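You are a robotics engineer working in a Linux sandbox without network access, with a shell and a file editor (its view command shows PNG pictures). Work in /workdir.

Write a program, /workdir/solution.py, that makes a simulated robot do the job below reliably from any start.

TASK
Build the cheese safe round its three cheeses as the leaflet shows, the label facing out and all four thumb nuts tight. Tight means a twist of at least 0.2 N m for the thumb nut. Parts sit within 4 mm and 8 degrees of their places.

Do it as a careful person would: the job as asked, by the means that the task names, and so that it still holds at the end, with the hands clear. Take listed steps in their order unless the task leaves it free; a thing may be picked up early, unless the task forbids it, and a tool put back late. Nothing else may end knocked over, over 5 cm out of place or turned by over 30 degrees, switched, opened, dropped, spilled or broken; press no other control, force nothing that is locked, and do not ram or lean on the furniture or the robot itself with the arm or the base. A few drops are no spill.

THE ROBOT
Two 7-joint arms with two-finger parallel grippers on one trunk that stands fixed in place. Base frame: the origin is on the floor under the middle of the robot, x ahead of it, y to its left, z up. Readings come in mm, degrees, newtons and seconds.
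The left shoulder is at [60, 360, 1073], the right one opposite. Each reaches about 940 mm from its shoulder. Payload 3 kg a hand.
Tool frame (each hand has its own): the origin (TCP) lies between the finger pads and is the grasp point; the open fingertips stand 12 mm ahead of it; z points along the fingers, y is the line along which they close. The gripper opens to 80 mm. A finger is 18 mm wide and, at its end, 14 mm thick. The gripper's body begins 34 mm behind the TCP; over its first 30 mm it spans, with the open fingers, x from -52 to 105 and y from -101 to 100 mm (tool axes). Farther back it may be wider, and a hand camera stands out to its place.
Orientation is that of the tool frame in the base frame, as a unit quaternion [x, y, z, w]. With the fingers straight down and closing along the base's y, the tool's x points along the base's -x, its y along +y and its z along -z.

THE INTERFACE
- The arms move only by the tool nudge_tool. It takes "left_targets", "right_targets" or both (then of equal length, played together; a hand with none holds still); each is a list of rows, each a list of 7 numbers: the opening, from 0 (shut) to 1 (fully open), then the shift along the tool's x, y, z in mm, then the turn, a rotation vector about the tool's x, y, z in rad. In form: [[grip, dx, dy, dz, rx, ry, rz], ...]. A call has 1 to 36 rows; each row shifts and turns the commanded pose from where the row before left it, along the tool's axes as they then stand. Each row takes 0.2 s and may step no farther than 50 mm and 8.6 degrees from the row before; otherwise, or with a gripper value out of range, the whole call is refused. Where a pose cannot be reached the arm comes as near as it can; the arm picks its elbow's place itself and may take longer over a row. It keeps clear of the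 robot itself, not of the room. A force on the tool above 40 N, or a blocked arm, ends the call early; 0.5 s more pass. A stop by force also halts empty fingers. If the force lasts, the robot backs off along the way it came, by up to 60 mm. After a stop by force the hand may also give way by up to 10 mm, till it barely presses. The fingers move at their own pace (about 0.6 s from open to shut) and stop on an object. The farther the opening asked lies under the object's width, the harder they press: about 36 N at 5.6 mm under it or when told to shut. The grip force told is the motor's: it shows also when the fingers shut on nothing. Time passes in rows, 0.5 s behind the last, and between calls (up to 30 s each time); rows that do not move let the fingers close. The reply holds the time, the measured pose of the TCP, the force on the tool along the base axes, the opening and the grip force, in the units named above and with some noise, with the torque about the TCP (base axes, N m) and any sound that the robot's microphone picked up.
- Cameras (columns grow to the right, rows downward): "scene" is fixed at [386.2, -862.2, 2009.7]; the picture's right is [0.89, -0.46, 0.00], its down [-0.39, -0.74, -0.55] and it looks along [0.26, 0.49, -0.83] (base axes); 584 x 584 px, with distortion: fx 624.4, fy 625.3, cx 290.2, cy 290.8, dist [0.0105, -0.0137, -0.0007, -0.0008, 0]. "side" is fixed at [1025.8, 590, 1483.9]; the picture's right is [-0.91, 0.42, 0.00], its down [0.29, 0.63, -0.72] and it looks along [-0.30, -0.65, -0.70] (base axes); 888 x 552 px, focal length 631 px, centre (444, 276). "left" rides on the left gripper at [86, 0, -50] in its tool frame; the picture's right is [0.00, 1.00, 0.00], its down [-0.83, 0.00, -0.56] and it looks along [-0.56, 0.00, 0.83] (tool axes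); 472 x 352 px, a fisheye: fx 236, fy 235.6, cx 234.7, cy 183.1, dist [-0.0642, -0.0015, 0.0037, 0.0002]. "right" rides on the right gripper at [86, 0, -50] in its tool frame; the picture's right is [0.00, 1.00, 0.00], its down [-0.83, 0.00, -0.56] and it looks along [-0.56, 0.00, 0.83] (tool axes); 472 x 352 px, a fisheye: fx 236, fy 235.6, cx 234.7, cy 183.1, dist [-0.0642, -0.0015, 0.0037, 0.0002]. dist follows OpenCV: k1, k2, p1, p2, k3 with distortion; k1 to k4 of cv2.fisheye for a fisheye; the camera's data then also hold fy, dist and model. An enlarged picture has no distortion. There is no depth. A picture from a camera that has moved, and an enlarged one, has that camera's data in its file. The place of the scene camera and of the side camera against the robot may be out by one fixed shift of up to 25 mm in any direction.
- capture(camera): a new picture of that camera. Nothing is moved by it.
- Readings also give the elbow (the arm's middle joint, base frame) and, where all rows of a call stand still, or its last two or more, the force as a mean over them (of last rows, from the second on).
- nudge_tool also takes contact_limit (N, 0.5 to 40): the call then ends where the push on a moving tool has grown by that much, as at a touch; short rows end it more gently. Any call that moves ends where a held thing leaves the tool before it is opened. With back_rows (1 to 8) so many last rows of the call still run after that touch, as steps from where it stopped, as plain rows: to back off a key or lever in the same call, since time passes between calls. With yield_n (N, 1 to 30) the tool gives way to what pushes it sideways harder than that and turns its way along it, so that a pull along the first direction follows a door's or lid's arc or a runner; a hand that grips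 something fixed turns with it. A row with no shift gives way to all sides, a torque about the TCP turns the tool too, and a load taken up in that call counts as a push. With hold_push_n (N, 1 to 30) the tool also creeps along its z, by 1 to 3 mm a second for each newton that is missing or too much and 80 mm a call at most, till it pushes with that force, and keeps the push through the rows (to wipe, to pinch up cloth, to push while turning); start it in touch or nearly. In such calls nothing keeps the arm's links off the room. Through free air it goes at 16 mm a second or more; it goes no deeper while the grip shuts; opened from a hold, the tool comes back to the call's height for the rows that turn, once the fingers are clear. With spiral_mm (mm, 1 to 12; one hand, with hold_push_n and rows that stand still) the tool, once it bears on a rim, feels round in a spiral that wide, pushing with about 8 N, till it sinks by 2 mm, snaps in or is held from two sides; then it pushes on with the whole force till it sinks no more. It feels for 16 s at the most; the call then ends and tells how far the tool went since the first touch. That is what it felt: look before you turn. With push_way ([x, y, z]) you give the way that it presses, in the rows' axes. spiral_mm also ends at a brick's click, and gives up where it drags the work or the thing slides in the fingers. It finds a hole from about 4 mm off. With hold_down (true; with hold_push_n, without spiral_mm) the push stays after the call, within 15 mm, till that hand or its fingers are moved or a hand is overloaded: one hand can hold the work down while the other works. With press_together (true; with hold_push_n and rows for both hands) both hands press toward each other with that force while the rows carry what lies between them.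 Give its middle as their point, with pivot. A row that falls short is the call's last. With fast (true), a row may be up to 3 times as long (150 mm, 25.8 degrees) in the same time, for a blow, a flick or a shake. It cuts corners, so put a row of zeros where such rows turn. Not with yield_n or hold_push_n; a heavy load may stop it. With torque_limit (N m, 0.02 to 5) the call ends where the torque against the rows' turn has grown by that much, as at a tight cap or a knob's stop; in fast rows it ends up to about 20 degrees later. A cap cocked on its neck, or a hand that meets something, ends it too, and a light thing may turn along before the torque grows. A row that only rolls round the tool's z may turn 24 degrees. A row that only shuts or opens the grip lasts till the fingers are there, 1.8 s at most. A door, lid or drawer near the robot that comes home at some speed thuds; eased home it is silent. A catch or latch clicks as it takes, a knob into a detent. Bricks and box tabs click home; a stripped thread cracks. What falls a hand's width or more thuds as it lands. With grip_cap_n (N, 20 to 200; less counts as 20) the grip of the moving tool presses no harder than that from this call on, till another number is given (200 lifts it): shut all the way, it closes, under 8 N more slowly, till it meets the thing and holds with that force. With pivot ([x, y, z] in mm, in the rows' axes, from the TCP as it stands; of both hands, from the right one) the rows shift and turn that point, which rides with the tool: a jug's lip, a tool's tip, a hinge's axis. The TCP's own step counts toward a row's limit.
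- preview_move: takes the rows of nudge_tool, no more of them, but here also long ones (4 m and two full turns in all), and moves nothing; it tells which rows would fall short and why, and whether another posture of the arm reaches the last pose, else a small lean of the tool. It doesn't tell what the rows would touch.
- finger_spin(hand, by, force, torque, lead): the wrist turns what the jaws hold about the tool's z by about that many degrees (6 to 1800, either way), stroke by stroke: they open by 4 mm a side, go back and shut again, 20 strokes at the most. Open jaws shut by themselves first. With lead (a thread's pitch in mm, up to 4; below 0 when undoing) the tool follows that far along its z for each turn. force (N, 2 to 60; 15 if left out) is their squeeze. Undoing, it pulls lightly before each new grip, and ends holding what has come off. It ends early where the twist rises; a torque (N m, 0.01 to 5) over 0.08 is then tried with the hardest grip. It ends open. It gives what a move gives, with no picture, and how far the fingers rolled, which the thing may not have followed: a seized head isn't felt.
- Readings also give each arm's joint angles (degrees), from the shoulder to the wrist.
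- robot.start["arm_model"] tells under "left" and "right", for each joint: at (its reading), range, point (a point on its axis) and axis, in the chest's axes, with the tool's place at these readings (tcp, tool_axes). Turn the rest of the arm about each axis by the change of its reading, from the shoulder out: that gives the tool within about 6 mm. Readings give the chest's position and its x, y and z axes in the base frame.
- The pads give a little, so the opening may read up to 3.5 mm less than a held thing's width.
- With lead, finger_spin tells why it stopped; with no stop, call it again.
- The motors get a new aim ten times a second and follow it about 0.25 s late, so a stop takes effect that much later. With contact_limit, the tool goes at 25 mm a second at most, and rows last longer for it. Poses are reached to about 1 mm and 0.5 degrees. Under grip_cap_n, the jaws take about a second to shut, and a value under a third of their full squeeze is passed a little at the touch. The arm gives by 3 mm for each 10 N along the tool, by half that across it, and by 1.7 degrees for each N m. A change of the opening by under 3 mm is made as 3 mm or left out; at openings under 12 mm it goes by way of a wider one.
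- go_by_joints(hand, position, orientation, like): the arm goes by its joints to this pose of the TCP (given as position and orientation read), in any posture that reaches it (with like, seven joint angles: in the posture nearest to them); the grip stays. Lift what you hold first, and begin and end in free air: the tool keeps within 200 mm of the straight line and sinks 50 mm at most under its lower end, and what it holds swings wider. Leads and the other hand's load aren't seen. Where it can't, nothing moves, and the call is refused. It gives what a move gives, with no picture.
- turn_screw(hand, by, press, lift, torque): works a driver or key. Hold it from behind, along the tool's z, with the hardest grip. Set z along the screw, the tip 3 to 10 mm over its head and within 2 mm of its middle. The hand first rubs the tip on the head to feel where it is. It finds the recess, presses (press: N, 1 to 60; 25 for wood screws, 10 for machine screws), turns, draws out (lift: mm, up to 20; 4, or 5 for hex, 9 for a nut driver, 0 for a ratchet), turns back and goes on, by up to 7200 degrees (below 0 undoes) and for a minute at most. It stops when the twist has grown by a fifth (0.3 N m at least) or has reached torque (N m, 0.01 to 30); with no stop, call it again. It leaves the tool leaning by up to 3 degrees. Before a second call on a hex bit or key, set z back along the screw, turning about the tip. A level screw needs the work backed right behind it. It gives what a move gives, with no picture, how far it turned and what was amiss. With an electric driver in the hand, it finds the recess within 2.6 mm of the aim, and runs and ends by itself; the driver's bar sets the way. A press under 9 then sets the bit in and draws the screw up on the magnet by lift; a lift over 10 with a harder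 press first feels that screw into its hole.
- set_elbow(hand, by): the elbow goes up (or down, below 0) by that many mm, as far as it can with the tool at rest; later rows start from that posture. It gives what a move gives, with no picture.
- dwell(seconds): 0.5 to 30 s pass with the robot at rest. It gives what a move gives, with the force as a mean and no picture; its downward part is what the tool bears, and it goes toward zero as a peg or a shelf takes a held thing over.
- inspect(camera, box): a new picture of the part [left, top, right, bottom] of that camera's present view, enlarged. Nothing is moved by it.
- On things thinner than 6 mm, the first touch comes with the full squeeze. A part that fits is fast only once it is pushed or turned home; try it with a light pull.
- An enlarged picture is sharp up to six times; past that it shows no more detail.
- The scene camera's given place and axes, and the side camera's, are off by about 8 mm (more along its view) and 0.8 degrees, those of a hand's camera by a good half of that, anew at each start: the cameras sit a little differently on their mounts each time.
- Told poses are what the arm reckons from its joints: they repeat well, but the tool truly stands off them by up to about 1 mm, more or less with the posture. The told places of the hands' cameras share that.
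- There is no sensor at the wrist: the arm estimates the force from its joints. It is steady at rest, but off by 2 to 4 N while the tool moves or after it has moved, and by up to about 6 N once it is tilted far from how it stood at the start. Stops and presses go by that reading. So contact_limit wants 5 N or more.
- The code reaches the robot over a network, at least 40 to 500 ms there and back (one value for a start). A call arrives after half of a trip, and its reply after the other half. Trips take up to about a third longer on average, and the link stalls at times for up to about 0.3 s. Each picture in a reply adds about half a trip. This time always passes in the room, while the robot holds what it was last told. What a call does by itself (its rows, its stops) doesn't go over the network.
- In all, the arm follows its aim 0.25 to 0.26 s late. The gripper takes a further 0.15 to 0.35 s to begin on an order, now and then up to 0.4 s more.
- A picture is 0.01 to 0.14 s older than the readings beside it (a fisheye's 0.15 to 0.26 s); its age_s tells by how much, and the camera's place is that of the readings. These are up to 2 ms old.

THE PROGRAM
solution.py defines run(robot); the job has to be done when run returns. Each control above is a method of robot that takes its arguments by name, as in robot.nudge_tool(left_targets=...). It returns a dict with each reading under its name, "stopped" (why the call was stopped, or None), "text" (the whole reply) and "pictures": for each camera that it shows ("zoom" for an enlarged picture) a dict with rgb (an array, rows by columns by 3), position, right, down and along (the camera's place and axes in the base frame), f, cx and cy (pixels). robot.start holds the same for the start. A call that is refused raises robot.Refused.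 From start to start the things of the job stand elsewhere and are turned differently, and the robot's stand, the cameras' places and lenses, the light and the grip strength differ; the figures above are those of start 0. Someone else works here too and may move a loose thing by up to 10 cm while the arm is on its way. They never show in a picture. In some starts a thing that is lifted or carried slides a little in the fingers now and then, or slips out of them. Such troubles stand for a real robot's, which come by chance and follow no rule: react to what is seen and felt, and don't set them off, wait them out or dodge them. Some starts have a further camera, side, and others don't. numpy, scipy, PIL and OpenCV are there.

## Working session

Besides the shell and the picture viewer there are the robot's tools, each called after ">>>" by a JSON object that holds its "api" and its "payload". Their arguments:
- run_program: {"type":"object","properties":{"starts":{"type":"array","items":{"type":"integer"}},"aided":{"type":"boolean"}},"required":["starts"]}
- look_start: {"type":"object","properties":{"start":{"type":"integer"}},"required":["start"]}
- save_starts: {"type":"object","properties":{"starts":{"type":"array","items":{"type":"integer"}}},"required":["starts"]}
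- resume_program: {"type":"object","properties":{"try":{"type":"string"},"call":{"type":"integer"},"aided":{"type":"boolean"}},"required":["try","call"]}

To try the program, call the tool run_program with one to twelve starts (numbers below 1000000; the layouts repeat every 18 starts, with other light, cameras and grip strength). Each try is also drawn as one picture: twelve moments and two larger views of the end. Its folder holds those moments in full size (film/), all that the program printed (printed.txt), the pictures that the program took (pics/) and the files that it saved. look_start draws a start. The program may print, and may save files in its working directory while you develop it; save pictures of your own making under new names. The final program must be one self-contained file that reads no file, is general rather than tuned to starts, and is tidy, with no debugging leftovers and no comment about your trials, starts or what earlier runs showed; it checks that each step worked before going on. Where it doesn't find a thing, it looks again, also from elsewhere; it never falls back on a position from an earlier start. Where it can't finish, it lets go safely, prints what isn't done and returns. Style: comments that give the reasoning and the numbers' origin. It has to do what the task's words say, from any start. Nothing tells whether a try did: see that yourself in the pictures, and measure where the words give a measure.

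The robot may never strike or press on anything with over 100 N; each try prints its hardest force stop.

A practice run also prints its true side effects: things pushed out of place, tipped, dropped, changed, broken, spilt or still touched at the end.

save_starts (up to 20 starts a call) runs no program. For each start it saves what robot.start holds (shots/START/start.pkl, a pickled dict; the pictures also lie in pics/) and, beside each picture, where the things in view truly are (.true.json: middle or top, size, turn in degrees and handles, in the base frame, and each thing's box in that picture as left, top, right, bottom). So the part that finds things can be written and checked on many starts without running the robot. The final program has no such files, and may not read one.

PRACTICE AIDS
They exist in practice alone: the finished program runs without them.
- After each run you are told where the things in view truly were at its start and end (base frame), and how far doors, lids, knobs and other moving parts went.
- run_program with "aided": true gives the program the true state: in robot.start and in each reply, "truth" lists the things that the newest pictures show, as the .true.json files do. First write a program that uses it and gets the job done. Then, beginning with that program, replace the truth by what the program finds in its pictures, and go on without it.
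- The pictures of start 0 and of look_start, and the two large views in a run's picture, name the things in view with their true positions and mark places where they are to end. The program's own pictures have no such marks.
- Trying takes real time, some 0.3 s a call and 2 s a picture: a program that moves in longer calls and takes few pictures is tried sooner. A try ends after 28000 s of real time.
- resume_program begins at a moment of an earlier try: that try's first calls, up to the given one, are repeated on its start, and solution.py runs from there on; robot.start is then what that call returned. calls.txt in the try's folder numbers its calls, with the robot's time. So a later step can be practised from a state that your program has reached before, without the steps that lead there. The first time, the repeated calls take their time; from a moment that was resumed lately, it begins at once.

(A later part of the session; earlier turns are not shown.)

```bash
cd /workdir; cat dev/arms.py dev/routes.py
```

```text
# ----------------------------------------------------------------------------
# The arms
# ----------------------------------------------------------------------------

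class Mishap(Exception):
    """Something did not go as planned; the step looks again and starts over."""


def tool_pose(x, y, z, yaw, tilt=0.0, lean=0.0):
    """Fingers down with the camera's side heading to `yaw`, then tilted about
    the tool's y and leaned about its x. These six numbers are a 'stance'."""
    return placed(x, y, z, yaw) @ turn("x", 180) @ turn("y", tilt) @ turn("x", lean)


class Arm:
    def __init__(self, name, start):
        self.name, self.side = name, 1 if name == "left" else -1
        self.shoulder = np.array([60.0, 360.0 * self.side, 1073.0])
        # Out of the other arm's way, and 600 mm from the shoulder: at about 520 the upper arm stands upright,
        # where the first and third joints lose their hold on each other.
        self.rest = tool_pose(640, 470, 1020, 180) if name == "left" else tool_pose(630, -540, 1020, 180)
        self.held = self.grip = None
        self.bound_for, self.misses = self.rest, []     # its latest goal, and those after which something went wrong
        self.opening = 80.0         # as asked; `width` is as measured
        self.read(start)
        self.camera = Camera(name, start["pictures"][name], self.pose)

    def read(self, reply, rows=None):
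        """`aim` is the commanded pose, from which the next rows count. The tool sticks and slips
        about it by 0.4 mm at random, so after rows that ran through, a reading corrects it only in part."""
        axes = Rotation.from_quat(reply[self.name + "_orientation"]).as_matrix()
        self.pose = frame(reply[self.name + "_position"], axes)
        self.width = reply[self.name + "_gripper_width"]
        self.squeeze = reply[self.name + "_grip_force"]
        self.force = np.array(reply[self.name + "_contact_force"])
        self.moment = np.array(reply[self.name + "_moment"])
        self.joints = reply[self.name + "_joint angles"]
        if rows is None:
            self.aim = self.pose
        else:
            for row in rows:
                self.aim = self.aim @ from_step(np.array(row[1:]))
            self.aim = between(self.aim, self.pose, 0.6 if np.abs(self.force).max() < 4 else 0.0)

    @property
    def span(self):
        """How far apart the fingers are, or are about to be."""
        return self.grip.width if self.held else self.opening

    def pinches(self, grip):
        """Is something of the grip's width between the fingers? The pads give by up to 3.5 mm."""
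        return grip.width - 4.5 < self.width < grip.width + 2.5 and self.squeeze > 2

    def easy_yaw(self, place):
        """The middle of the 310 degrees that the wrist can turn through there."""
        x, y = np.moveaxis(np.asarray(place)[..., :2] - self.shoulder[:2], -1, 0)
        return 180 + np.degrees(np.arctan2(y, x)) - 45 * self.side

    def twist(self, pose):
        return wrap(yaw_of(pose) - self.easy_yaw(pose[:3, 3]))

    def stance(self, pose):
        _, pitch, roll = Rotation.from_matrix(pose[:3, :3]).as_euler("ZYX", degrees=True)
        return np.r_[pose[:3, 3], self.easy_yaw(pose[:3, 3]) + self.twist(pose), -pitch, wrap(roll - 180)]

    def spare_reach(self, places, fingers=-UP):
        """From the arm model: the wrist's middle lies 207 mm behind the TCP and
        88 mm aside, and stays within 719 mm of the shoulder."""
        wrist = places - 207 * fingers - self.shoulder
        return 719 - np.hypot((wrist * fingers).sum(-1), np.linalg.norm(np.cross(wrist, fingers), axis=-1) - 88)

    def reaches(self, pose, spare=8.0):
        return self.spare_reach(pose[:3, 3], pose[:3, 2]) >= spare and abs(self.twist(pose)) < 145

    def forearm(self, places, fingers):
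        """Points within 50 mm of which the wrist and the forearm lie, as low as
        a stretched arm has them. The wrist's motor stands out sideways by 130 mm."""
        flange = places - 207 * fingers
        side = unit(np.cross(fingers, self.shoulder - flange))
        wrist = flange + 88 * np.cross(side, fingers)
        back = unit(self.shoulder - wrist)
        return np.array([wrist + along * back + aside * side for along in (0, 70) for aside in (-80, 0, 80)])

    def bend(self, places, fingers):
        """By how many degrees the fingers stay steeper than the forearm, with the elbow upright; a turn to the side
        counts for a third. In line with the forearm, the wrist flips over. From the arm model: the upper arm is
        327 long, the forearm 393, and its axis dips 12 degrees more than its chord."""
        outward = unit((places - self.shoulder) * (1, 1, 0))
        ahead, aside = (fingers * outward).sum(-1), np.cross(fingers, outward)[..., 2]
        span = np.clip(719 - self.spare_reach(places, fingers), 300, 719)
        drop = self.shoulder[2] - places[..., 2] + 207 * fingers[..., 2] + 88 * ahead
        dip = np.arcsin(drop / span) + np.arccos((span ** 2 + 393 ** 2 - 327 ** 2) / (2 * 393 * span)) + np.radians(12)
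        return np.degrees(-ahead * np.sin(dip) - fingers[..., 2] * np.cos(dip) + np.abs(aside) / 3)

    def want_of_bend(self, pose):
        return max(25 - self.bend(pose[:3, 3], pose[:3, 2]), 0)

    def misses_at(self, pose):
        return sum(distance < 25 and angle < 20 for distance, angle in (gap(pose, miss) for miss in self.misses))

    def is_at_ease(self, pose):
        """Neither nearly stretched nor near the upright."""
        return self.reaches(pose, 15) and np.linalg.norm((pose[:3, 3] - self.shoulder)[:2]) > 575

    def within_reach(self, pose, spare=4.0):
        """The pose, drawn level towards the shoulder as far as need be."""
        inward = (self.shoulder - pose[:3, 3]) * (1, 1, 0)
        poses = (frame(share * inward) @ pose for share in np.arange(0, 0.6, 0.004))
        return next((p for p in poses if self.spare_reach(p[:3, 3], p[:3, 2]) >= spare), pose)

    def climb(self, pose, height):
        """Poses from this one up to a height, straight up as far as the arm is long enough."""
        rise = max(height - pose[2, 3], 0)
        return [pose] + [self.within_reach(shift(z=z) @ pose) for z in np.linspace(0, rise, int(rise / 44 + 1.99))[1:]]

    def route(self, poses, step, degrees=8.0):
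        """Poses through the given ones, no more than a step apart. With a tilted hand, yaw and lean add up."""
        route, stance = [poses[0]], self.stance(poses[0])
        for pose in poses[1:]:
            way = self.stance(pose) - stance
            angle = np.hypot(abs(way[3]) + abs(way[5]), way[4])
            count = int(np.ceil(max(np.linalg.norm(way[:3]) / step, angle / degrees, 1e-6)))
            route += [tool_pose(*(stance + way * (i + 1) / count)) for i in range(count)]
            stance = stance + way
        return route

    def rows(self, poses, step, degrees=8.0):
        return self.rows_along(self.route([self.aim, *poses], step, degrees))

    def rows_along(self, route):
        return [[self.opening / 80, *map(float, to_step(inverse(a) @ b))] for a, b in zip(route, route[1:])]

    def still(self, count):
        return [[self.opening / 80] + [0.0] * 6] * count

    def roll(self, degrees, step=23.9):
        """Rows that only roll about the fingers, clockwise from above; they may be 24 degrees long."""
        count = max(1, int(np.ceil(abs(degrees) / step)))
        return [[self.opening / 80] + [0.0] * 5 + [float(np.radians(degrees / count))]] * count


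class Rig:
    """Moves and pictures; keeps the arms' readings up to date."""

    def __init__(self, robot):
        self.robot = robot
        self.left, self.right = self.arms = Arm("left", robot.start), Arm("right", robot.start)
        self.has_knocked = False

    def play(self, rows, **options):
        """Play {arm: rows} together. Returns why they were stopped, if they were."""
        count = max(map(len, rows.values()))
        for first in range(0, count, 36):
            now = {arm: (own + arm.still(count - len(own)))[first:first + 36] for arm, own in rows.items()}
            try:
                reply = self.robot.nudge_tool(**{arm.name + "_targets": own for arm, own in now.items()}, **options)
            except self.robot.Refused as refusal:
                raise Mishap(f"a move was refused ({refusal})") from refusal
            stopped = reply["stopped"] or next((key for key in reply if "out of reach" in key), None)
            for arm, own in now.items():
                arm.read(reply, None if stopped else own)
            if stopped:
                self.has_knocked |= "passed its limit" in stopped or "blocked" in stopped
                return stopped
        return None

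    def move(self, routes, step=45.0, settle=0):
        """Move {arm: poses} through free air, a load at 150 mm/s at most; `settle` still rows let the arms come to rest."""
        stopped = self.play({arm: arm.rows(poses, min(step, 30) if arm.held else step) + arm.still(settle)
                             for arm, poses in routes.items()})
        if stopped:
            raise Mishap(stopped)
        for arm, poses in routes.items():
            if arm.held and not arm.pinches(arm.grip):
                raise Mishap(f"the {arm.held.kind} has left the fingers")
            distance, angle = gap(arm.pose, poses[-1])
            if distance > 6 or angle > 3:
                raise Mishap(f"the {arm.name} arm ended {distance:.0f} mm and {angle:.0f} degrees off its aim")

    def can_follow(self, arm, poses):
        route = arm.route([arm.aim, *poses], 45)
        route = [route[i] for i in np.linspace(0, len(route) - 1, min(len(route), 36)).astype(int)]
        reply = self.robot.preview_move(**{arm.name + "_targets": arm.rows_along(route)})
        return arm.name + " hand would fall short" not in reply

    def go_by_joints(self, arm, goals, posture):
        """To the first of these poses that the robot doesn't refuse."""
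        for goal in goals:
            with suppress(self.robot.Refused):
                return arm.read(self.robot.go_by_joints(
                    hand=arm.name, position=goal[:3, 3].tolist(), like=posture,
                    orientation=Rotation.from_matrix(goal[:3, :3]).as_quat().tolist()))
        print(f"The {arm.name} arm keeps its posture.")

    def picture(self, arm):
        picture = self.robot.capture(camera=arm.name)["pictures"][arm.name]
        return View(picture, arm.camera, arm.width)

    def enlarged(self, arm, points, margin=6.0):
        """An enlarged picture round these points and `margin` mm more, or None if they are out of view."""
        lens = arm.camera.lens
        seen = apply(inverse(arm.pose @ arm.camera.mount), points)
        seen = seen[seen[:, 2] > np.cos(np.radians(52)) * np.linalg.norm(seen, axis=1)]
        if not len(seen):
            return None
        pixels = to_pixels(lens, seen)
        border = margin * lens["f"] / np.linalg.norm(seen, axis=1)[:, None]
        low, high = (pixels - border).min(0), (pixels + border).max(0)
        # Six times is the most that shows more detail: a box of 472 / 6 pixels.
        half = np.maximum((high - low) / 2, 39)
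        size = np.array([472, 352])
        box = np.r_[np.maximum((low + high) / 2 - half, 0), np.minimum((low + high) / 2 + half, size)]
        if (box[2:] - box[:2]).min() < 20:
            return None
        picture = self.robot.inspect(camera=arm.name, box=[int(b) for b in box])["pictures"]["zoom"]
        return View(picture, arm.camera, arm.width)


# ----------------------------------------------------------------------------
# Routes for sliding and for carrying
# ----------------------------------------------------------------------------

ROOM = ((0, -1100), (1200, 900))    # more than the arms can reach


def hand_and_load(opening, held=None):
    return np.vstack([hand_skin(opening)] + ([apply(held.pose, held.shape.skin)] if held else []))


def clearance(tool, opening, cloud, held=None):
    """How near the hand, and what it holds, come to the cloud's points (up to 25 mm)."""
    least = nearest_box(apply(inverse(tool), cloud), hand_boxes(opening), 25.0)
    if held:
        least = nearest_box(apply(inverse(tool @ held.pose), cloud), held.shape.bulk, least)
    return least


def table_clearance(tool, opening, held=None):
    return nearest_box(apply(tool, hand_and_load(opening, held)), TABLE_BLOCK, 25.0)


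def forearm_room(arm, places, fingers, cloud):
    """How far the forearm stays, seen from above, from whatever is high enough to meet it."""
    points = arm.forearm(places, fingers)
    tall = cloud[cloud[:, 2] > points[..., 2].min() - 50]
    return room_map(tall, ROOM)(points).min(0) - 55 if len(tall) else np.full(places.shape[:-1], np.inf)


def is_clear(arm, poses, cloud):
    return all(clearance(pose, arm.span, cloud, arm.held) > 12 and table_clearance(pose, arm.span, arm.held) > 4
               and forearm_room(arm, pose[:3, 3], pose[:3, 2], cloud) > 0 for pose in arm.route(poses, 12))


def room_map(things, area):
    """A function that tells how far points are, seen from above, from the things and from the area's border."""
    low, high = np.array(area)
    free = np.pad(np.ones((high - low) // 2, np.uint8), 1)

    def cells(points):
        index = ((points[..., :2] - low) / 2 + 1).astype(int).clip(0, np.array(free.shape) - 1)
        return index[..., 0], index[..., 1]

    free[cells(things)] = 0
    distances = 2 * cv2.distanceTransform(free, cv2.DIST_L2, 5)
    return lambda points: distances[cells(points)]


def ticks_through(place, low, high):
    """Lattice lines 10 mm apart, in x and in y, that cover an area and cross at the place; and its index among them."""
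    before = np.maximum(np.ceil((place[:2] - low) / 10), 0).astype(int)
    return [np.arange(p - 10 * n, max(p, end) + 10, 10) for p, n, end in zip(place, before, high)], tuple(before)


def cheapest_route(where, toll, first, goal_cost):
    """Search a lattice of three dimensions, in which a step costs its length by `where` times
    the toll. Returns `where` along the way from the node `first` to the best goal, or None."""
    number = np.arange(toll.size).reshape(toll.shape)
    nodes, links = np.argwhere(np.isfinite(toll)), []
    for move in lattice((-1, -1, -1), (1, 1, 1), 1)[:13].astype(int):   # the other 13 are their opposites
        inner = nodes[((nodes + move >= 0) & (nodes + move < toll.shape)).all(1)]
        a, b = tuple(inner.T), tuple((inner + move).T)
        cost = np.linalg.norm(where[a] - where[b], axis=1) * (toll[a] + toll[b]) / 2
        links.append(np.column_stack([number[a], number[b], cost])[np.isfinite(cost)])
    links = np.vstack(links)
    graph = coo_matrix((links[:, 2], links[:, :2].T.astype(int)), shape=(toll.size,) * 2)
    cost, before = dijkstra(graph, directed=False, indices=number[first], return_predecessors=True)
    cost += goal_cost.ravel()
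    route = [cost.argmin()]
    while before[route[-1]] >= 0:
        route.append(before[route[-1]])
    return where.reshape(toll.size, -1)[route[::-1]] if np.isfinite(cost.min()) else None


def slide_planner(part, cloud, overhang, turns, goal_cost):
    """A function that, given an arm and its grip on a flat part, returns the part's moves on the cheapest way to a good
    goal, each counted from where it is now; or None. goal_cost takes a function that carries a point of the part to all
    poses of the lattice, and their yaws. The part may jut out over the table's front edge. A degree counts as 2 mm."""
    start, half = part.footprint()
    (xs, ys), first = ticks_through(part.middle, np.add(TABLE_AREA[0], 40), TABLE_AREA[1])
    first += (np.abs(turns).argmin(),)
    x, y, yaws = np.meshgrid(xs, ys, yaw_of(start) + turns, indexing="ij")
    cos, sin = np.cos(np.radians(yaws)), np.sin(np.radians(yaws))

    def carried(point):
        u, v, w = apply(inverse(start) @ part.pose, point)
        return np.stack([x + cos * u - sin * v, y + sin * u + cos * v, np.full(x.shape, TABLE + w)], -1)

    def room_for(points, pose, above, area):
        room = room_map(cloud[cloud[:, 2] > above], area)
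        return np.min([room(carried(point)) for point in apply(pose, points)], 0)

    outline = np.vstack([along_edges(rectangle(*half, 0), 12)[0], lattice((*-half, 0), (*half, 0), 300)])
    own_room = room_for(outline, inverse(part.pose) @ start, 0, np.subtract(TABLE_AREA, [(overhang, 0), (0, 0)]))
    # It may have come to rest against something, so for its first 30 mm it may brush along that.
    leaving = np.hypot(x - start[0, 3], y - start[1, 3]) + 2 * np.abs(turns) < 31
    own_room, goal_costs = np.where(leaving, own_room.clip(3.1), own_room), goal_cost(carried, yaws)

    def plan(arm, grip):
        tool, span = part.pose @ grip.pose, grip.opening / 2 + 14
        fingers = lattice((-9, -span, 0), (9, span, 0), 200)
        body = np.vstack([lattice((-35, -104, -34), (35, 104, -34), 35), lattice((-52, 0, -40), (110, 0, -40), 27),
                          lattice((0, -104, -150), (0, 104, -150), 35)])
        places = carried(grip.pose[:3, 3])
        pointing = carried(apply(grip.pose, UP)) - places
        room = np.min([own_room, room_for(fingers, grip.pose, tool[2, 3] - 15, TABLE_AREA),
                       room_for(body, grip.pose, apply(tool, body)[:, 2].min() - 6, ROOM) - 14], 0)
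        if tool[2, 2] > -0.99:      # upright fingers keep the forearm over the rods
            room = np.minimum(room, forearm_room(arm, places, pointing, cloud))
        twist = arm.easy_yaw(tool[:3, 3]) + arm.twist(tool) + turns - arm.easy_yaw(places)
        in_reach = (arm.spare_reach(places, pointing) > 6) & (arm.bend(places, pointing) > 0) & (np.abs(twist) < 145)
        toll = np.where(in_reach & (room > 3), 1 + 150 / room.clip(3) ** 2, np.inf)
        toll[first] = 1
        route = cheapest_route(np.stack([x, y, 2 * yaws], -1), toll, first, np.where(room > 6, goal_costs, np.inf))
        return None if route is None else [placed(*node[:2], TABLE, node[2] / 2) @ inverse(start) for node in route]

    return plan


def least_heights(body, xs, ys, stages, cloud):
    """How high the TCP has to be at each place and in each stage of its turn for the body's
    points to pass 4 mm over the table, and 8 mm over or 15 mm beside all that stands on it."""
    low = np.array([xs[0], ys[0]]) - 350
    grid = np.stack(np.meshgrid(np.arange(low[0], xs[-1] + 350, 5), np.arange(low[1], ys[-1] + 350, 5),
                                indexing="ij"), -1)
    skyline = (TABLE + 4) * ((grid > TABLE_BLOCK[0, 0, :2]) & (grid < TABLE_BLOCK[0, 1, :2])).all(-1)
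    cells = np.rint((cloud[:, :2] - low) / 5).astype(int).clip(0, np.array(skyline.shape) - 1)
    np.maximum.at(skyline, tuple(cells.T), cloud[:, 2] + 8)
    skyline = cv2.dilate(skyline, cv2.getStructuringElement(cv2.MORPH_ELLIPSE, (7, 7)))
    width = skyline.shape[1]
    nodes = (70 + 2 * np.arange(len(xs)))[:, None, None] * width + (70 + 2 * np.arange(len(ys)))[:, None]
    heights = []
    for angles in stages:
        points = apply(tool_pose(0, 0, 0, *angles), body)
        points = points[np.argsort(points[:, 2])]
        offsets, lowest = np.unique(np.rint(points[:, :2] / 5).astype(int) @ (width, 1), return_index=True)
        heights.append((skyline.ravel()[nodes + offsets] - points[lowest, 2]).max(-1))
    return np.stack(heights, -1)


def carry_route(arm, goal, cloud):
    """Poses that keep the load low, over bare table and away from its edge, so that a slip does least harm."""
    part, start, end = arm.held, arm.stance(arm.aim), arm.stance(goal)
    stages = np.linspace(start[3:], end[3:], int(np.linalg.norm(end[3:] - start[3:]) / 7.9) + 2)
    (xs, ys), first = ticks_through(start, np.minimum(start, end)[:2] - 120, np.maximum(start, end)[:2] + 120)
    floor = min(start[2], end[2])
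    x, y, stage = np.meshgrid(xs, ys, np.arange(len(stages)), indexing="ij")
    z = np.maximum(least_heights(hand_and_load(arm.span, part), xs, ys, stages, cloud), floor)
    places, tools = np.stack([x, y, z], -1), [tool_pose(0, 0, 0, *angles) for angles in stages]
    load = places + [apply(tool @ part.pose, part.shape.middle) for tool in tools]
    spare = np.stack([arm.spare_reach(places[:, :, i], tool[:3, 2]) for i, tool in enumerate(tools)], -1)
    # A falling part can hit what is within its own size. It rolls by 100 mm or so: from 110 to 190 mm
    # inside the edge, it stays both on the table and within reach.
    size = np.linalg.norm(part.shape.high)
    toll = (1 + (z - floor) / 20 + 3 * (1 - room_map(cloud, ROOM)(load) / size).clip(0)
            + (np.abs(load[..., 0] - TABLE_AREA[0][0] - 150) - 40).clip(0) / 20
            + 30 * ((spare < 8) | (np.abs(stages[:, 0] - arm.easy_yaw(places)) > 150)))
    goal_cost = np.full(toll.shape, np.inf)
    goal_cost[np.abs(xs - end[0]).argmin(), np.abs(ys - end[1]).argmin(), -1] = 0
    route = cheapest_route(np.concatenate([places, 8.0 * stage[..., None]], -1), toll, (*first, 0), goal_cost)
    route[-1, :2] = end[:2]
    # It rises early: dropped right beside an obstacle, a tall part would topple onto it.
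    way = np.r_[0, np.linalg.norm(np.diff(route[:, :2], axis=0), axis=1).cumsum()]
    ahead = way - way[:, None]
    route[:, 2] = np.where((ahead > -21) & (ahead < 21 + 0.6 * part.shape.high[2]), route[:, 2], 0).max(1)
    route[[0, -1], 2] = np.maximum(route[[0, -1], 2], (start[2], end[2]))
    return [tool_pose(*node[:3], *stages[round(node[3] / 8)]) for node in [*route[:-1:2], route[-1]]] + [goal]
```

```bash
cd /workdir; cat dev/bench.py
```

```text
# ----------------------------------------------------------------------------
# The bench: what stands where, and moving among it
# ----------------------------------------------------------------------------

class Failure(Exception):
    """The job cannot go on."""


def freedom(part):
    if part.hand:
        return SUNK if part.kind == "nut" else GRIPPED_ROUND if part.shape.is_round else GRIPPED
    return STANDING_ROUND if part.shape.is_round and not part.has_fallen else STANDING


# Stances (x, y, z, yaw) of the left and right hand for a look round the table.
# They are high above everything, and far enough apart in yaw to tell a shift
# of the camera on its hand from a shift of what it sees.
LOOK_ROUND = [((590, 250, 1080, 180), (610, -260, 1080, 180)),
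              ((660, -20, 1020, 180), (740, -330, 1010, 110)),
              ((720, 90, 1010, 90), (680, -480, 1010, 180)),
              ((720, 330, 1010, 110), (760, -330, 1010, 270))]

# Joint angles at the arms' rest, from the arm model. With the elbow upright, fingers that point forwards and down
# come in line with the forearm, where the wrist flips and runs into its ends; with the elbow to the right they stay 15 degrees off it.
UPRIGHT = [-15, 12, 0, 113, 0, 55, -15]
ELBOW_RIGHT = [80, 47, -90, 107, 50, 79, -45]


class Grip:
    """A way to hold a part: the tool's pose in the part's frame, the part's width there, and how far the
    fingertips go down beside it. The hand looks from `hover` mm back; the open fingers have `margin` to each side."""

    is_makeshift = False

    def __init__(self, pose, width, depth, hover=45.0, drawback=0.0, settled=None, shut=0.0, margin=6.5):
        self.pose, self.width, self.depth, self.hover, self.drawback = pose, width, depth, hover, drawback
        self.opening, self.shut = width + 2 * margin, shut
        self.settled = pose if settled is None else settled     # once the pads have lined the part up


class Bench(Rig):
    def __init__(self, robot):
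        super().__init__(robot)
        self.parts = []
        self.lost = []          # those of them that have to be searched for

    def all_of(self, *kinds):
        return [part for part in self.parts if part.kind in kinds]

    @property
    def base(self):
        return self.all_of("base")[0]

    def built(self):
        return [part for part in self.parts if part.seat is not None]

    def pose_of(self, part):
        return getattr(self, part.hand).pose @ part.pose if part.hand else part.pose

    def in_room(self, arm=None):
        """The parts that stand free, and the one that this arm holds."""
        return [part for part in self.parts if part.hand in (None, arm and arm.name)]

    def on_base(self, part):
        return (np.abs(apply(inverse(self.base.pose), self.pose_of(part)[:3, 3])[:2]) < self.base.shape.high[:2]).all()

    def cloud(self, without=()):
        """Points on all that stands free; the one on the floor is there for an empty table."""
        return np.vstack([np.zeros(3)] + [apply(p.pose, p.shape.skin) for p in self.in_room() if p not in without])

    def follow(self, leader):
        """The base and what is built on it go together: where one of them is tells where all are."""
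        pose = self.base.pose if leader.seat is None else leader.pose @ inverse(leader.seat)
        self.base.pose = placed(*pose[:3, 3], yaw_of(pose))
        for part in self.built():
            part.pose = self.base.pose @ part.seat

    def look(self, arm, part, sigma=None, least=0.45):
        """Enlarge a part and fit its pose. Returns whether it is there; if not, its pose stays as it was.
        A board that has been slid may lag by 20 mm, so its edges are also sought farther off."""
        view, before = self.enlarged(arm, apply(part.pose, part.shape.skin), 10), part.pose
        tries = [(least, ())] + [(0.7, (24, FROM_AFAR))] * (part.kind in ("base", "roof"))
        for enough, reach in tries if view else ():
            part.pose = placed(*before[:3, 3], yaw_of(before)) if tilt_of(before) < 1 else before
            if fit([view], {part: freedom(part) if sigma is None else sigma}, self.in_room(arm), *reach)[part] > enough:
                return True
        part.pose = before
        return False

    # -- moving

    def way(self, arm, goal, cloud):
        """Straight there if that is clear, but a load only for a short way. Else a load
        is kept low, and an empty hand goes up, across and down, no higher than need be."""
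        distance, angle = gap(arm.pose, goal)
        short = not arm.held or np.linalg.norm(goal[:2, 3] - arm.pose[:2, 3]) < 60
        if distance < 15 and angle < 10 or short and is_clear(arm, [arm.aim, goal], cloud):
            return [goal]
        if arm.held:
            route = arm.route([arm.aim, *carry_route(arm, goal, cloud)], 29)
            return [arm.within_reach(pose) for pose in route[1:-1]] + [goal]
        for height in max(arm.aim[2, 3], goal[2, 3]) + np.arange(0, 330, 15):
            up, down = arm.climb(arm.aim, height), arm.climb(goal, height)[::-1]
            if height > 1130 or is_clear(arm, [up[-1], down[0]], cloud):
                break
        return up[1:] + down

    def travel(self, arm, goal, opening=None, make_room=True):
        """Go there past whatever stands between, while the other arm gets out of the way."""
        if opening is not None:
            arm.opening = opening
        arm.bound_for = goal
        goals, other = {arm: goal}, self.left if arm is self.right else self.right
        if make_room and not other.held and gap(other.pose, other.rest)[0] > 20:
            goals[other] = other.rest
        self.travel_all(goals, 1)

    def travel_all(self, goals, settle):
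        """Go to {arm: goal}. An arm that is bound for where the other hand still is, within 300 mm, waits for that."""
        cloud = self.cloud()
        waiting = [arm for arm, other in permutations(goals, 2) if arm.side * (goals[arm][1, 3] - other.pose[1, 3]) < 300]
        for movers in filter(None, ([arm for arm in goals if arm not in waiting], waiting)):
            self.move({arm: self.checked_way(arm, goals[arm], cloud) for arm in movers}, settle=settle)

    def checked_way(self, arm, goal, cloud):
        """With a tilted hand, a way can run the wrist into its ends. Then the fingers turn down half way; or the
        arm changes over by its joints, so high that its load may sink by 50 mm and still clear the rods."""
        poses = self.way(arm, goal, cloud)
        if max(arm.aim[2, 2], goal[2, 2]) < -np.cos(np.radians(15)) or self.can_follow(arm, poses):
            return poses
        for height, twist in product((960, 1060), (0, 60, -60)):
            up, down = arm.climb(arm.aim, height), arm.climb(goal, height)[::-1]
            place = (up[-1] + down[0])[:3, 3] / 2
            half_way = arm.within_reach(tool_pose(*place, arm.easy_yaw(place) + twist), 20)
            if is_clear(arm, [up[-1], half_way, down[0]], cloud) and self.can_follow(arm, [*up, half_way, *down]):
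                return [*up, half_way, *down]
        for height in (1110, 1030):
            if self.can_follow(arm, arm.climb(arm.aim, height)):
                self.move({arm: arm.climb(arm.aim, height)})
                self.go_by_joints(arm, [arm.climb(goal, over)[-1] for over in (1110, 1080, 1140)], UPRIGHT)
                break
        poses = self.way(arm, goal, cloud)
        if not self.can_follow(arm, poses):
            raise Mishap(f"the {arm.name} arm finds no way")
        return poses

    def feel(self, arm, goal, limit=7.0, step=5.0):
        """Go slowly to the goal and stop at a touch. Returns how far before the goal that came, 0 if none did.
        The stop comes 0.25 s late, which adds about 4 N for each mm of a step: short steps where a touch is likely."""
        stopped = self.play({arm: arm.rows([goal], step) + arm.still(1)}, contact_limit=limit)
        if stopped and "as much as was asked" not in stopped:
            raise Mishap(stopped)
        return gap(arm.pose, goal)[0] if stopped else 0.0

    def take_posture(self, arm, posture=UPRIGHT, slack=45):
        """Passing near the upright, the upper arm winds up bit by bit, which swings the elbow to one side."""
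        has_flipped = arm.joints[5] < 0
        if (abs(arm.joints[2] - posture[2]) > slack or has_flipped) and not arm.held:
            self.travel(arm, arm.rest, make_room=False)
            self.go_by_joints(arm, [arm.within_reach(raised(arm.rest, height)) for height in (40, 70, 10)], posture)

    def set_opening(self, arm, opening):
        arm.opening = opening
        self.play({arm: arm.still(1)})

    # -- taking and leaving

    def rate_grips(self, arm, part, grips):
        """The cost of the best grip, and that grip or None. It has most room for the
        fingers and least turn of the wrist, and hasn't gone wrong before."""
        cloud, best, least = self.cloud([part]), None, np.inf
        for grip in grips:
            tool = part.pose @ grip.pose
            way_in = [tool @ shift(z=-back) for back in np.linspace(grip.hover, 0, 3)]
            if (grip.drawback < least and arm.reaches(tool) and arm.reaches(way_in[0], 2)
                    and table_clearance(tool, grip.opening) > 1):
                room = min(clearance(pose, grip.opening, cloud) for pose in way_in)
                cost = grip.drawback + 40 / max(room, 0.1) + abs(arm.twist(tool)) / 90 + 3 * arm.misses_at(way_in[0]) ** 2
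                if room > 1.5 and cost < least and forearm_room(arm, tool[:3, 3], tool[:3, 2], cloud) > 0:
                    best, least = grip, cost
        return least, best

    def best_grip(self, arm, part, grips):
        return self.rate_grips(arm, part, grips)[1]

    def approach(self, arm, part, grips):
        """Look at the part from just before it, again if it isn't quite where it was; then
        bring the open fingers round it. Returns the grip, or None if this arm has none."""
        for _ in range(5):
            grip, before = self.best_grip(arm, part, grips), part.pose
            if grip is None:
                return None
            self.travel(arm, part.pose @ grip.pose @ shift(z=-grip.hover), grip.opening)
            # A toppled panel shows only its edge from here; the search has seen it better.
            if not (isinstance(part.shape, FlatPanel) or self.look(arm, part)):
                self.lost.append(part)
                raise Mishap(f"the {part.kind} isn't where it was")
            if gap(before, part.pose)[0] < 8 and self.best_grip(arm, part, [grip]):
                self.reach_round(arm, part, grip)
                return grip
        raise Mishap(f"the {part.kind} can't be made out from close by")

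    def reach_round(self, arm, part, grip):
        goal = part.pose @ grip.pose
        self.move({arm: [goal @ shift(z=-grip.depth - 5)]})
        if self.feel(arm, goal) > 2.5:
            self.move({arm: [goal @ shift(z=-grip.hover)]})
            raise Mishap(f"the fingers met something on their way round the {part.kind}")

    def close_on(self, arm, part, grip):
        """Shut the fingers and check by their opening that the part is between them."""
        self.set_opening(arm, grip.shut)
        if not arm.pinches(grip):
            width = arm.width
            self.set_opening(arm, grip.opening)
            self.move({arm: [arm.pose @ shift(z=-grip.hover)]})
            raise Mishap(f"the fingers stopped at {width:.0f} mm, not on the {part.kind}")
        # The pads line the part up across them; along them it stays where it was.
        off = to_step(inverse(arm.pose) @ part.pose @ grip.pose) * (1, 0, 1, 0, 1, 0)
        part.pose, part.hand = from_step(off) @ inverse(grip.settled), arm.name
        arm.held, arm.grip = part, grip

    def take(self, arm, part, grips):
        """Returns the grip, or None if this arm has none."""
        if part.home is None:
            part.home = part.pose
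        try:
            grip = self.approach(arm, part, grips)
            if grip:
                self.close_on(arm, part, grip)
        except Mishap:
            if part.has_fallen or isinstance(part.shape, FlatPanel):    # it may lie otherwise than it seemed to
                self.lost.append(part)
            raise
        return grip

    def leave(self, arm):
        """From now on the held part counts as standing where it is."""
        part, arm.held = arm.held, None
        part.pose, part.hand = arm.pose @ part.pose, None

    def let_go(self, arm):
        if arm.held:
            self.leave(arm)
        self.set_opening(arm, arm.grip.opening)
        self.move({arm: [arm.within_reach(arm.aim @ shift(z=-arm.grip.hover))]}, settle=1)

    def lift(self, arm, height):
        self.move({arm: [arm.within_reach(raised(arm.aim, height))]}, step=20)

    def tool_for(self, arm, pose, height=0.0):
        """Where the tool has to be for the held part to be this high over a pose."""
        return raised(pose, height) @ inverse(arm.held.pose)

    def touch_down(self, arm, pose):
        part = arm.held
        self.travel(arm, self.tool_for(arm, pose, 20))
        if part.kind in PANELS:     # one that hangs askew swings level as it lands
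            self.feel(arm, self.tool_for(arm, pose, -6), step=2.0)
        else:
            with suppress(Mishap):  # if it can't be made out in the fingers, it goes all the way by feel
                self.check_hold(arm)
                self.move({arm: [self.tool_for(arm, pose, 5)]})
            self.feel(arm, self.tool_for(arm, pose, -0.7), step=2.0)

    def put_down(self, arm, pose):
        """Set the held part down and see where it has come to rest."""
        part = arm.held
        self.touch_down(arm, pose)
        self.let_go(arm)
        part.pose = part.home = pose
        if tilt_of(pose) > 1 or part.shape is not SHAPES[part.kind] or not self.look(arm, part):
            self.lost.append(part)
            self.find_lost()

    def view_of_held(self, arm):
        return self.enlarged(arm, apply(self.pose_of(arm.held), arm.held.shape.skin), 16)

    def check_hold(self, arm, sigma=None):
        """See how the part sits in the fingers now. Returns by how many degrees it has swung."""
        part, before = arm.held, arm.held.pose
        if fit_held(self.view_of_held(arm), part, freedom(part) if sigma is None else sigma, self.in_room(arm)) < 0.45:
            part.pose = before
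            raise Mishap(f"the {part.kind} doesn't sit in the fingers as it did")
        return gap(before, part.pose)[1]

    def against_table(self, arm, tool):
        """A pose near this one, and on the way to it, with bare table under the held part and behind
        its foot: wood doesn't show against wood. The lines of sight lean by 27 degrees."""
        room, offsets = room_map(self.cloud(), TABLE_AREA), lattice((-200, -200, 0), (260, 400, 0), 20)
        backdrop, places = apply(tool, lattice((-140, -30, 0), (0, 30, 0), 20)), tool[:3, 3] + offsets
        cost = (1.5 * np.linalg.norm(offsets, axis=1) + 0.5 * np.linalg.norm((places - arm.pose[:3, 3])[:, :2], axis=1)
                + 4 * (110 - room(places)).clip(0))
        return next((frame(offset) @ tool for offset in offsets[np.argsort(cost)]
                     if room(backdrop + offset).min() > 18 and arm.is_at_ease(frame(offset) @ tool)), tool)

    def best_lie(self, arm):
        """How the held part can be set down with the fingers closing level and the hand off the table: as nearly
        upright as can be. A round part rolls to rest from any lean; a tall one has to settle upright, or else lie."""
        part = arm.held
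        steady = np.degrees(np.arctan2(0.7 * part.shape.high[1], part.shape.middle[2]))
        attitudes = [tool_pose(0, 0, 0, 0, tilt) @ frame(axes=part.pose[:3, :3]) for tilt in sorted(range(-77, 78), key=abs)]
        for attitude in sorted(attitudes, key=lambda attitude: tilt_of(attitude) // 2.5):
            lean = tilt_of(attitude)
            lie = part.shape.resting(attitude if lean > 2.5 else np.eye(4))
            if ((part.shape.is_round or lean < max(steady, 2.5) or abs(lean - 90) < 2.5)
                    and table_clearance(self.tool_for(arm, shift(800, 0, TABLE) @ lie), arm.grip.opening) > 1):
                return lie
        raise Failure(f"the {part.kind} can't be set down as it is held")

    def free_spots(self, arm, keep_clear):
        """Poses for the held part, on the table or the slate, the roomiest first. The right arm reaches them too, unless
        the part only has to keep clear of something. One that is going to lie is stood up best with its top to the right."""
        def awkwardness(pose):
            tool = self.tool_for(arm, pose)
            return abs(arm.twist(tool)) + 10 * arm.want_of_bend(tool) + 300 * pose[1, 2] * (tilt_of(pose) > 45)

        part, lie, cloud = arm.held, self.best_lie(arm), self.cloud()
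        things, slate = np.vstack([cloud, keep_clear]), self.all_of("slate")[0]
        on_table = lattice((600, -300, TABLE), (800, 300, TABLE), 10)
        on_slate = apply(slate.pose, lattice((-90, 0, SLATE_TOP), (90, 0, SLATE_TOP), 10))
        room = np.r_[room_map(things, ROOM)(on_table).clip(0, 90),
                     room_map(things[things[:, 2] > TABLE + SLATE_TOP + 2], ROOM)(on_slate).clip(0, 75) - 25]
        spots = np.vstack([on_table, on_slate])
        too_far = self.right.spare_reach(spots + 15 * UP) < 15
        merit = (np.minimum(room, spots[:, 0] - 570) - 20 * too_far
                 - np.linalg.norm(spots - self.pose_of(part)[:3, 3], axis=1) / 30)
        for spot, is_too_far in zip(spots[np.argsort(-merit)], too_far[np.argsort(-merit)]):
            if arm.spare_reach(spot + 15 * UP) > 15 and (len(keep_clear) or not is_too_far):
                for pose in sorted((placed(*spot, yaw) @ lie for yaw in range(0, 360, 30)), key=awkwardness):
                    tool = self.tool_for(arm, pose, 9)
                    way = [raised(tool, 15), *(tool @ shift(z=-back) for back in np.linspace(0, arm.grip.hover, 4))]
                    if not arm.misses_at(tool) and clearance(tool, arm.grip.opening, cloud, part) > 8 and all(
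                            arm.reaches(each, 12) and arm.want_of_bend(each) < 15 and clearance(each, 80, cloud) > 8
                            for each in way) and forearm_room(arm, tool[:3, 3], tool[:3, 2], cloud) > 0:
                        yield pose

    def free_spot(self, arm, keep_clear=np.zeros((0, 3)), suits=lambda pose: True):
        """One of the roomiest; if possible one that suits, and to which the arm has a way."""
        spots = (list(islice(filter(suits, islice(self.free_spots(arm, keep_clear), 400)), 12))
                 or list(islice(self.free_spots(arm, keep_clear), 12)))
        if not spots:
            raise Failure(f"there is no room to put the {arm.held.kind} down")
        return next((spot for spot in spots if self.can_follow(arm, [self.tool_for(arm, spot)])), spots[0])

    # -- things that are not where they were

    def lookout(self, arm, pose):
        """A place to look from, as far over this pose as need be; an empty hand opens wide, so that it hides least."""
        if not arm.held:
            arm.opening = 80.0
        cloud = self.cloud()
        for height in range(60 if arm.held else 0, 300, 20):
            stand = arm.within_reach(raised(pose, height), 20)
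            if clearance(stand, arm.span, cloud, arm.held) > 15:
                break
        return stand

    def views_round(self, part, close):
        """Three pictures by the nearer arm: enlarged ones from close by, yet over all loose parts, or wide ones."""
        place = part.middle
        arm = min(self.arms, key=lambda arm: np.linalg.norm(place - arm.shoulder))
        self.take_posture(arm)
        height, views = max(place[2], TABLE + 25) + 130 if close else 1010, []
        for twist in np.array([100, 0, -100]) * (1 if arm.twist(arm.aim) > 0 else -1):
            self.travel(arm, self.lookout(arm, tool_pose(*place[:2], height, arm.easy_yaw(place) + twist) @ shift(50)))
            views.append(self.enlarged(arm, apply(part.pose, part.shape.skin), 25) if close else self.picture(arm))
        return [view for view in views if view]

    def look_from(self, stances):
        self.travel_all({arm: self.lookout(arm, tool_pose(*stance)) for arm, stance in zip(self.arms, stances)}, 2)
        return [self.picture(arm) for arm in self.arms]

    def search(self, part):
        """Look round the part's last place, then over the whole table, and check each likely place from close by.
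        Chance alone gives a support of up to 0.5, so a find under 0.62 is taken only if there is no better one."""
        gone = list(filter(self.on_base, self.in_room())) if part is self.base or part.seat is not None else []
        others = [other for other in self.in_room() if other not in gone + self.lost]
        cargo, best, most = self.built() if part is self.base else [], None, 0.5
        for attempt in range(4):
            if attempt % 2:
                stances = np.add(LOOK_ROUND, np.array([-4, 20, 0, 10]) * (attempt - 1))
                views, area = [view for pair in stances for view in self.look_from(pair)], TABLE_AREA
            else:
                views, area = self.views_round(part, close=False), (part.middle[:2] - 170, part.middle[:2] + 170)
            for guess in islice(likely_places(part, views, area, others, cargo), 3):
                close = self.views_round(guess, close=True)
                found, support = make_out(guess, close, others, cargo)
                if support > most:
                    best, most = (found.shape, oriented(found, part.pose, close)), support
                if support > 0.62:
                    break
            if most > 0.62 or best and attempt:
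                part.shape, part.pose = best
                return self.follow(part)
        raise Failure(f"the {part.kind} is not to be found")

    def find_lost(self):
        while self.lost:
            self.search(self.lost[0])
            self.lost = [part for part in self.lost if part is not self.lost[0]]

    def withdraw(self, arm, least=0):
        """Rise gently, by `least` mm or more, until the hand and its load are clear of everything."""
        def room(pose):
            return min(clearance(pose, arm.span, cloud, arm.held), table_clearance(pose, arm.span, arm.held) + 5)

        cloud = self.cloud(self.lost)
        height = next((height for height in range(least, 200, 5) if room(raised(arm.aim, height)) >= 12), 200)
        for _ in range(3):
            if height >= 3:
                height = self.feel(arm, arm.within_reach(raised(arm.aim, height)), limit=12.0)

    def get_clear(self):
        """After a mishap: open the empty hands, note what has left the fingers, and rise off the work."""
        self.play({arm: arm.still(2) for arm in self.arms})
        for arm in self.arms:
            is_open = arm.squeeze <= 2
            if arm.held and not arm.pinches(arm.grip):
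                self.lost.append(arm.held)
                self.leave(arm)
                is_open = False
            if arm.held or is_open:
                self.withdraw(arm)
            else:
                self.set_opening(arm, arm.grip.opening)
                self.withdraw(arm, int(arm.grip.hover))

    def stand_down(self):
        """Put back whatever is still held, by feel, and take the hands away."""
        with suppress(Mishap, self.robot.Refused):
            self.get_clear()
        for arm in self.arms:
            with suppress(Mishap, Failure, self.robot.Refused):
                if arm.held:
                    spot = arm.held.home
                    tool = self.tool_for(arm, spot)
                    if not arm.reaches(tool) or table_clearance(tool, arm.grip.opening) < 1:
                        spot = self.free_spot(arm)
                    self.travel(arm, self.tool_for(arm, spot, 35), make_room=False)
                    self.feel(arm, self.tool_for(arm, spot, -10), step=2.0)
                    self.let_go(arm)
                self.travel(arm, arm.rest, make_room=False)
```

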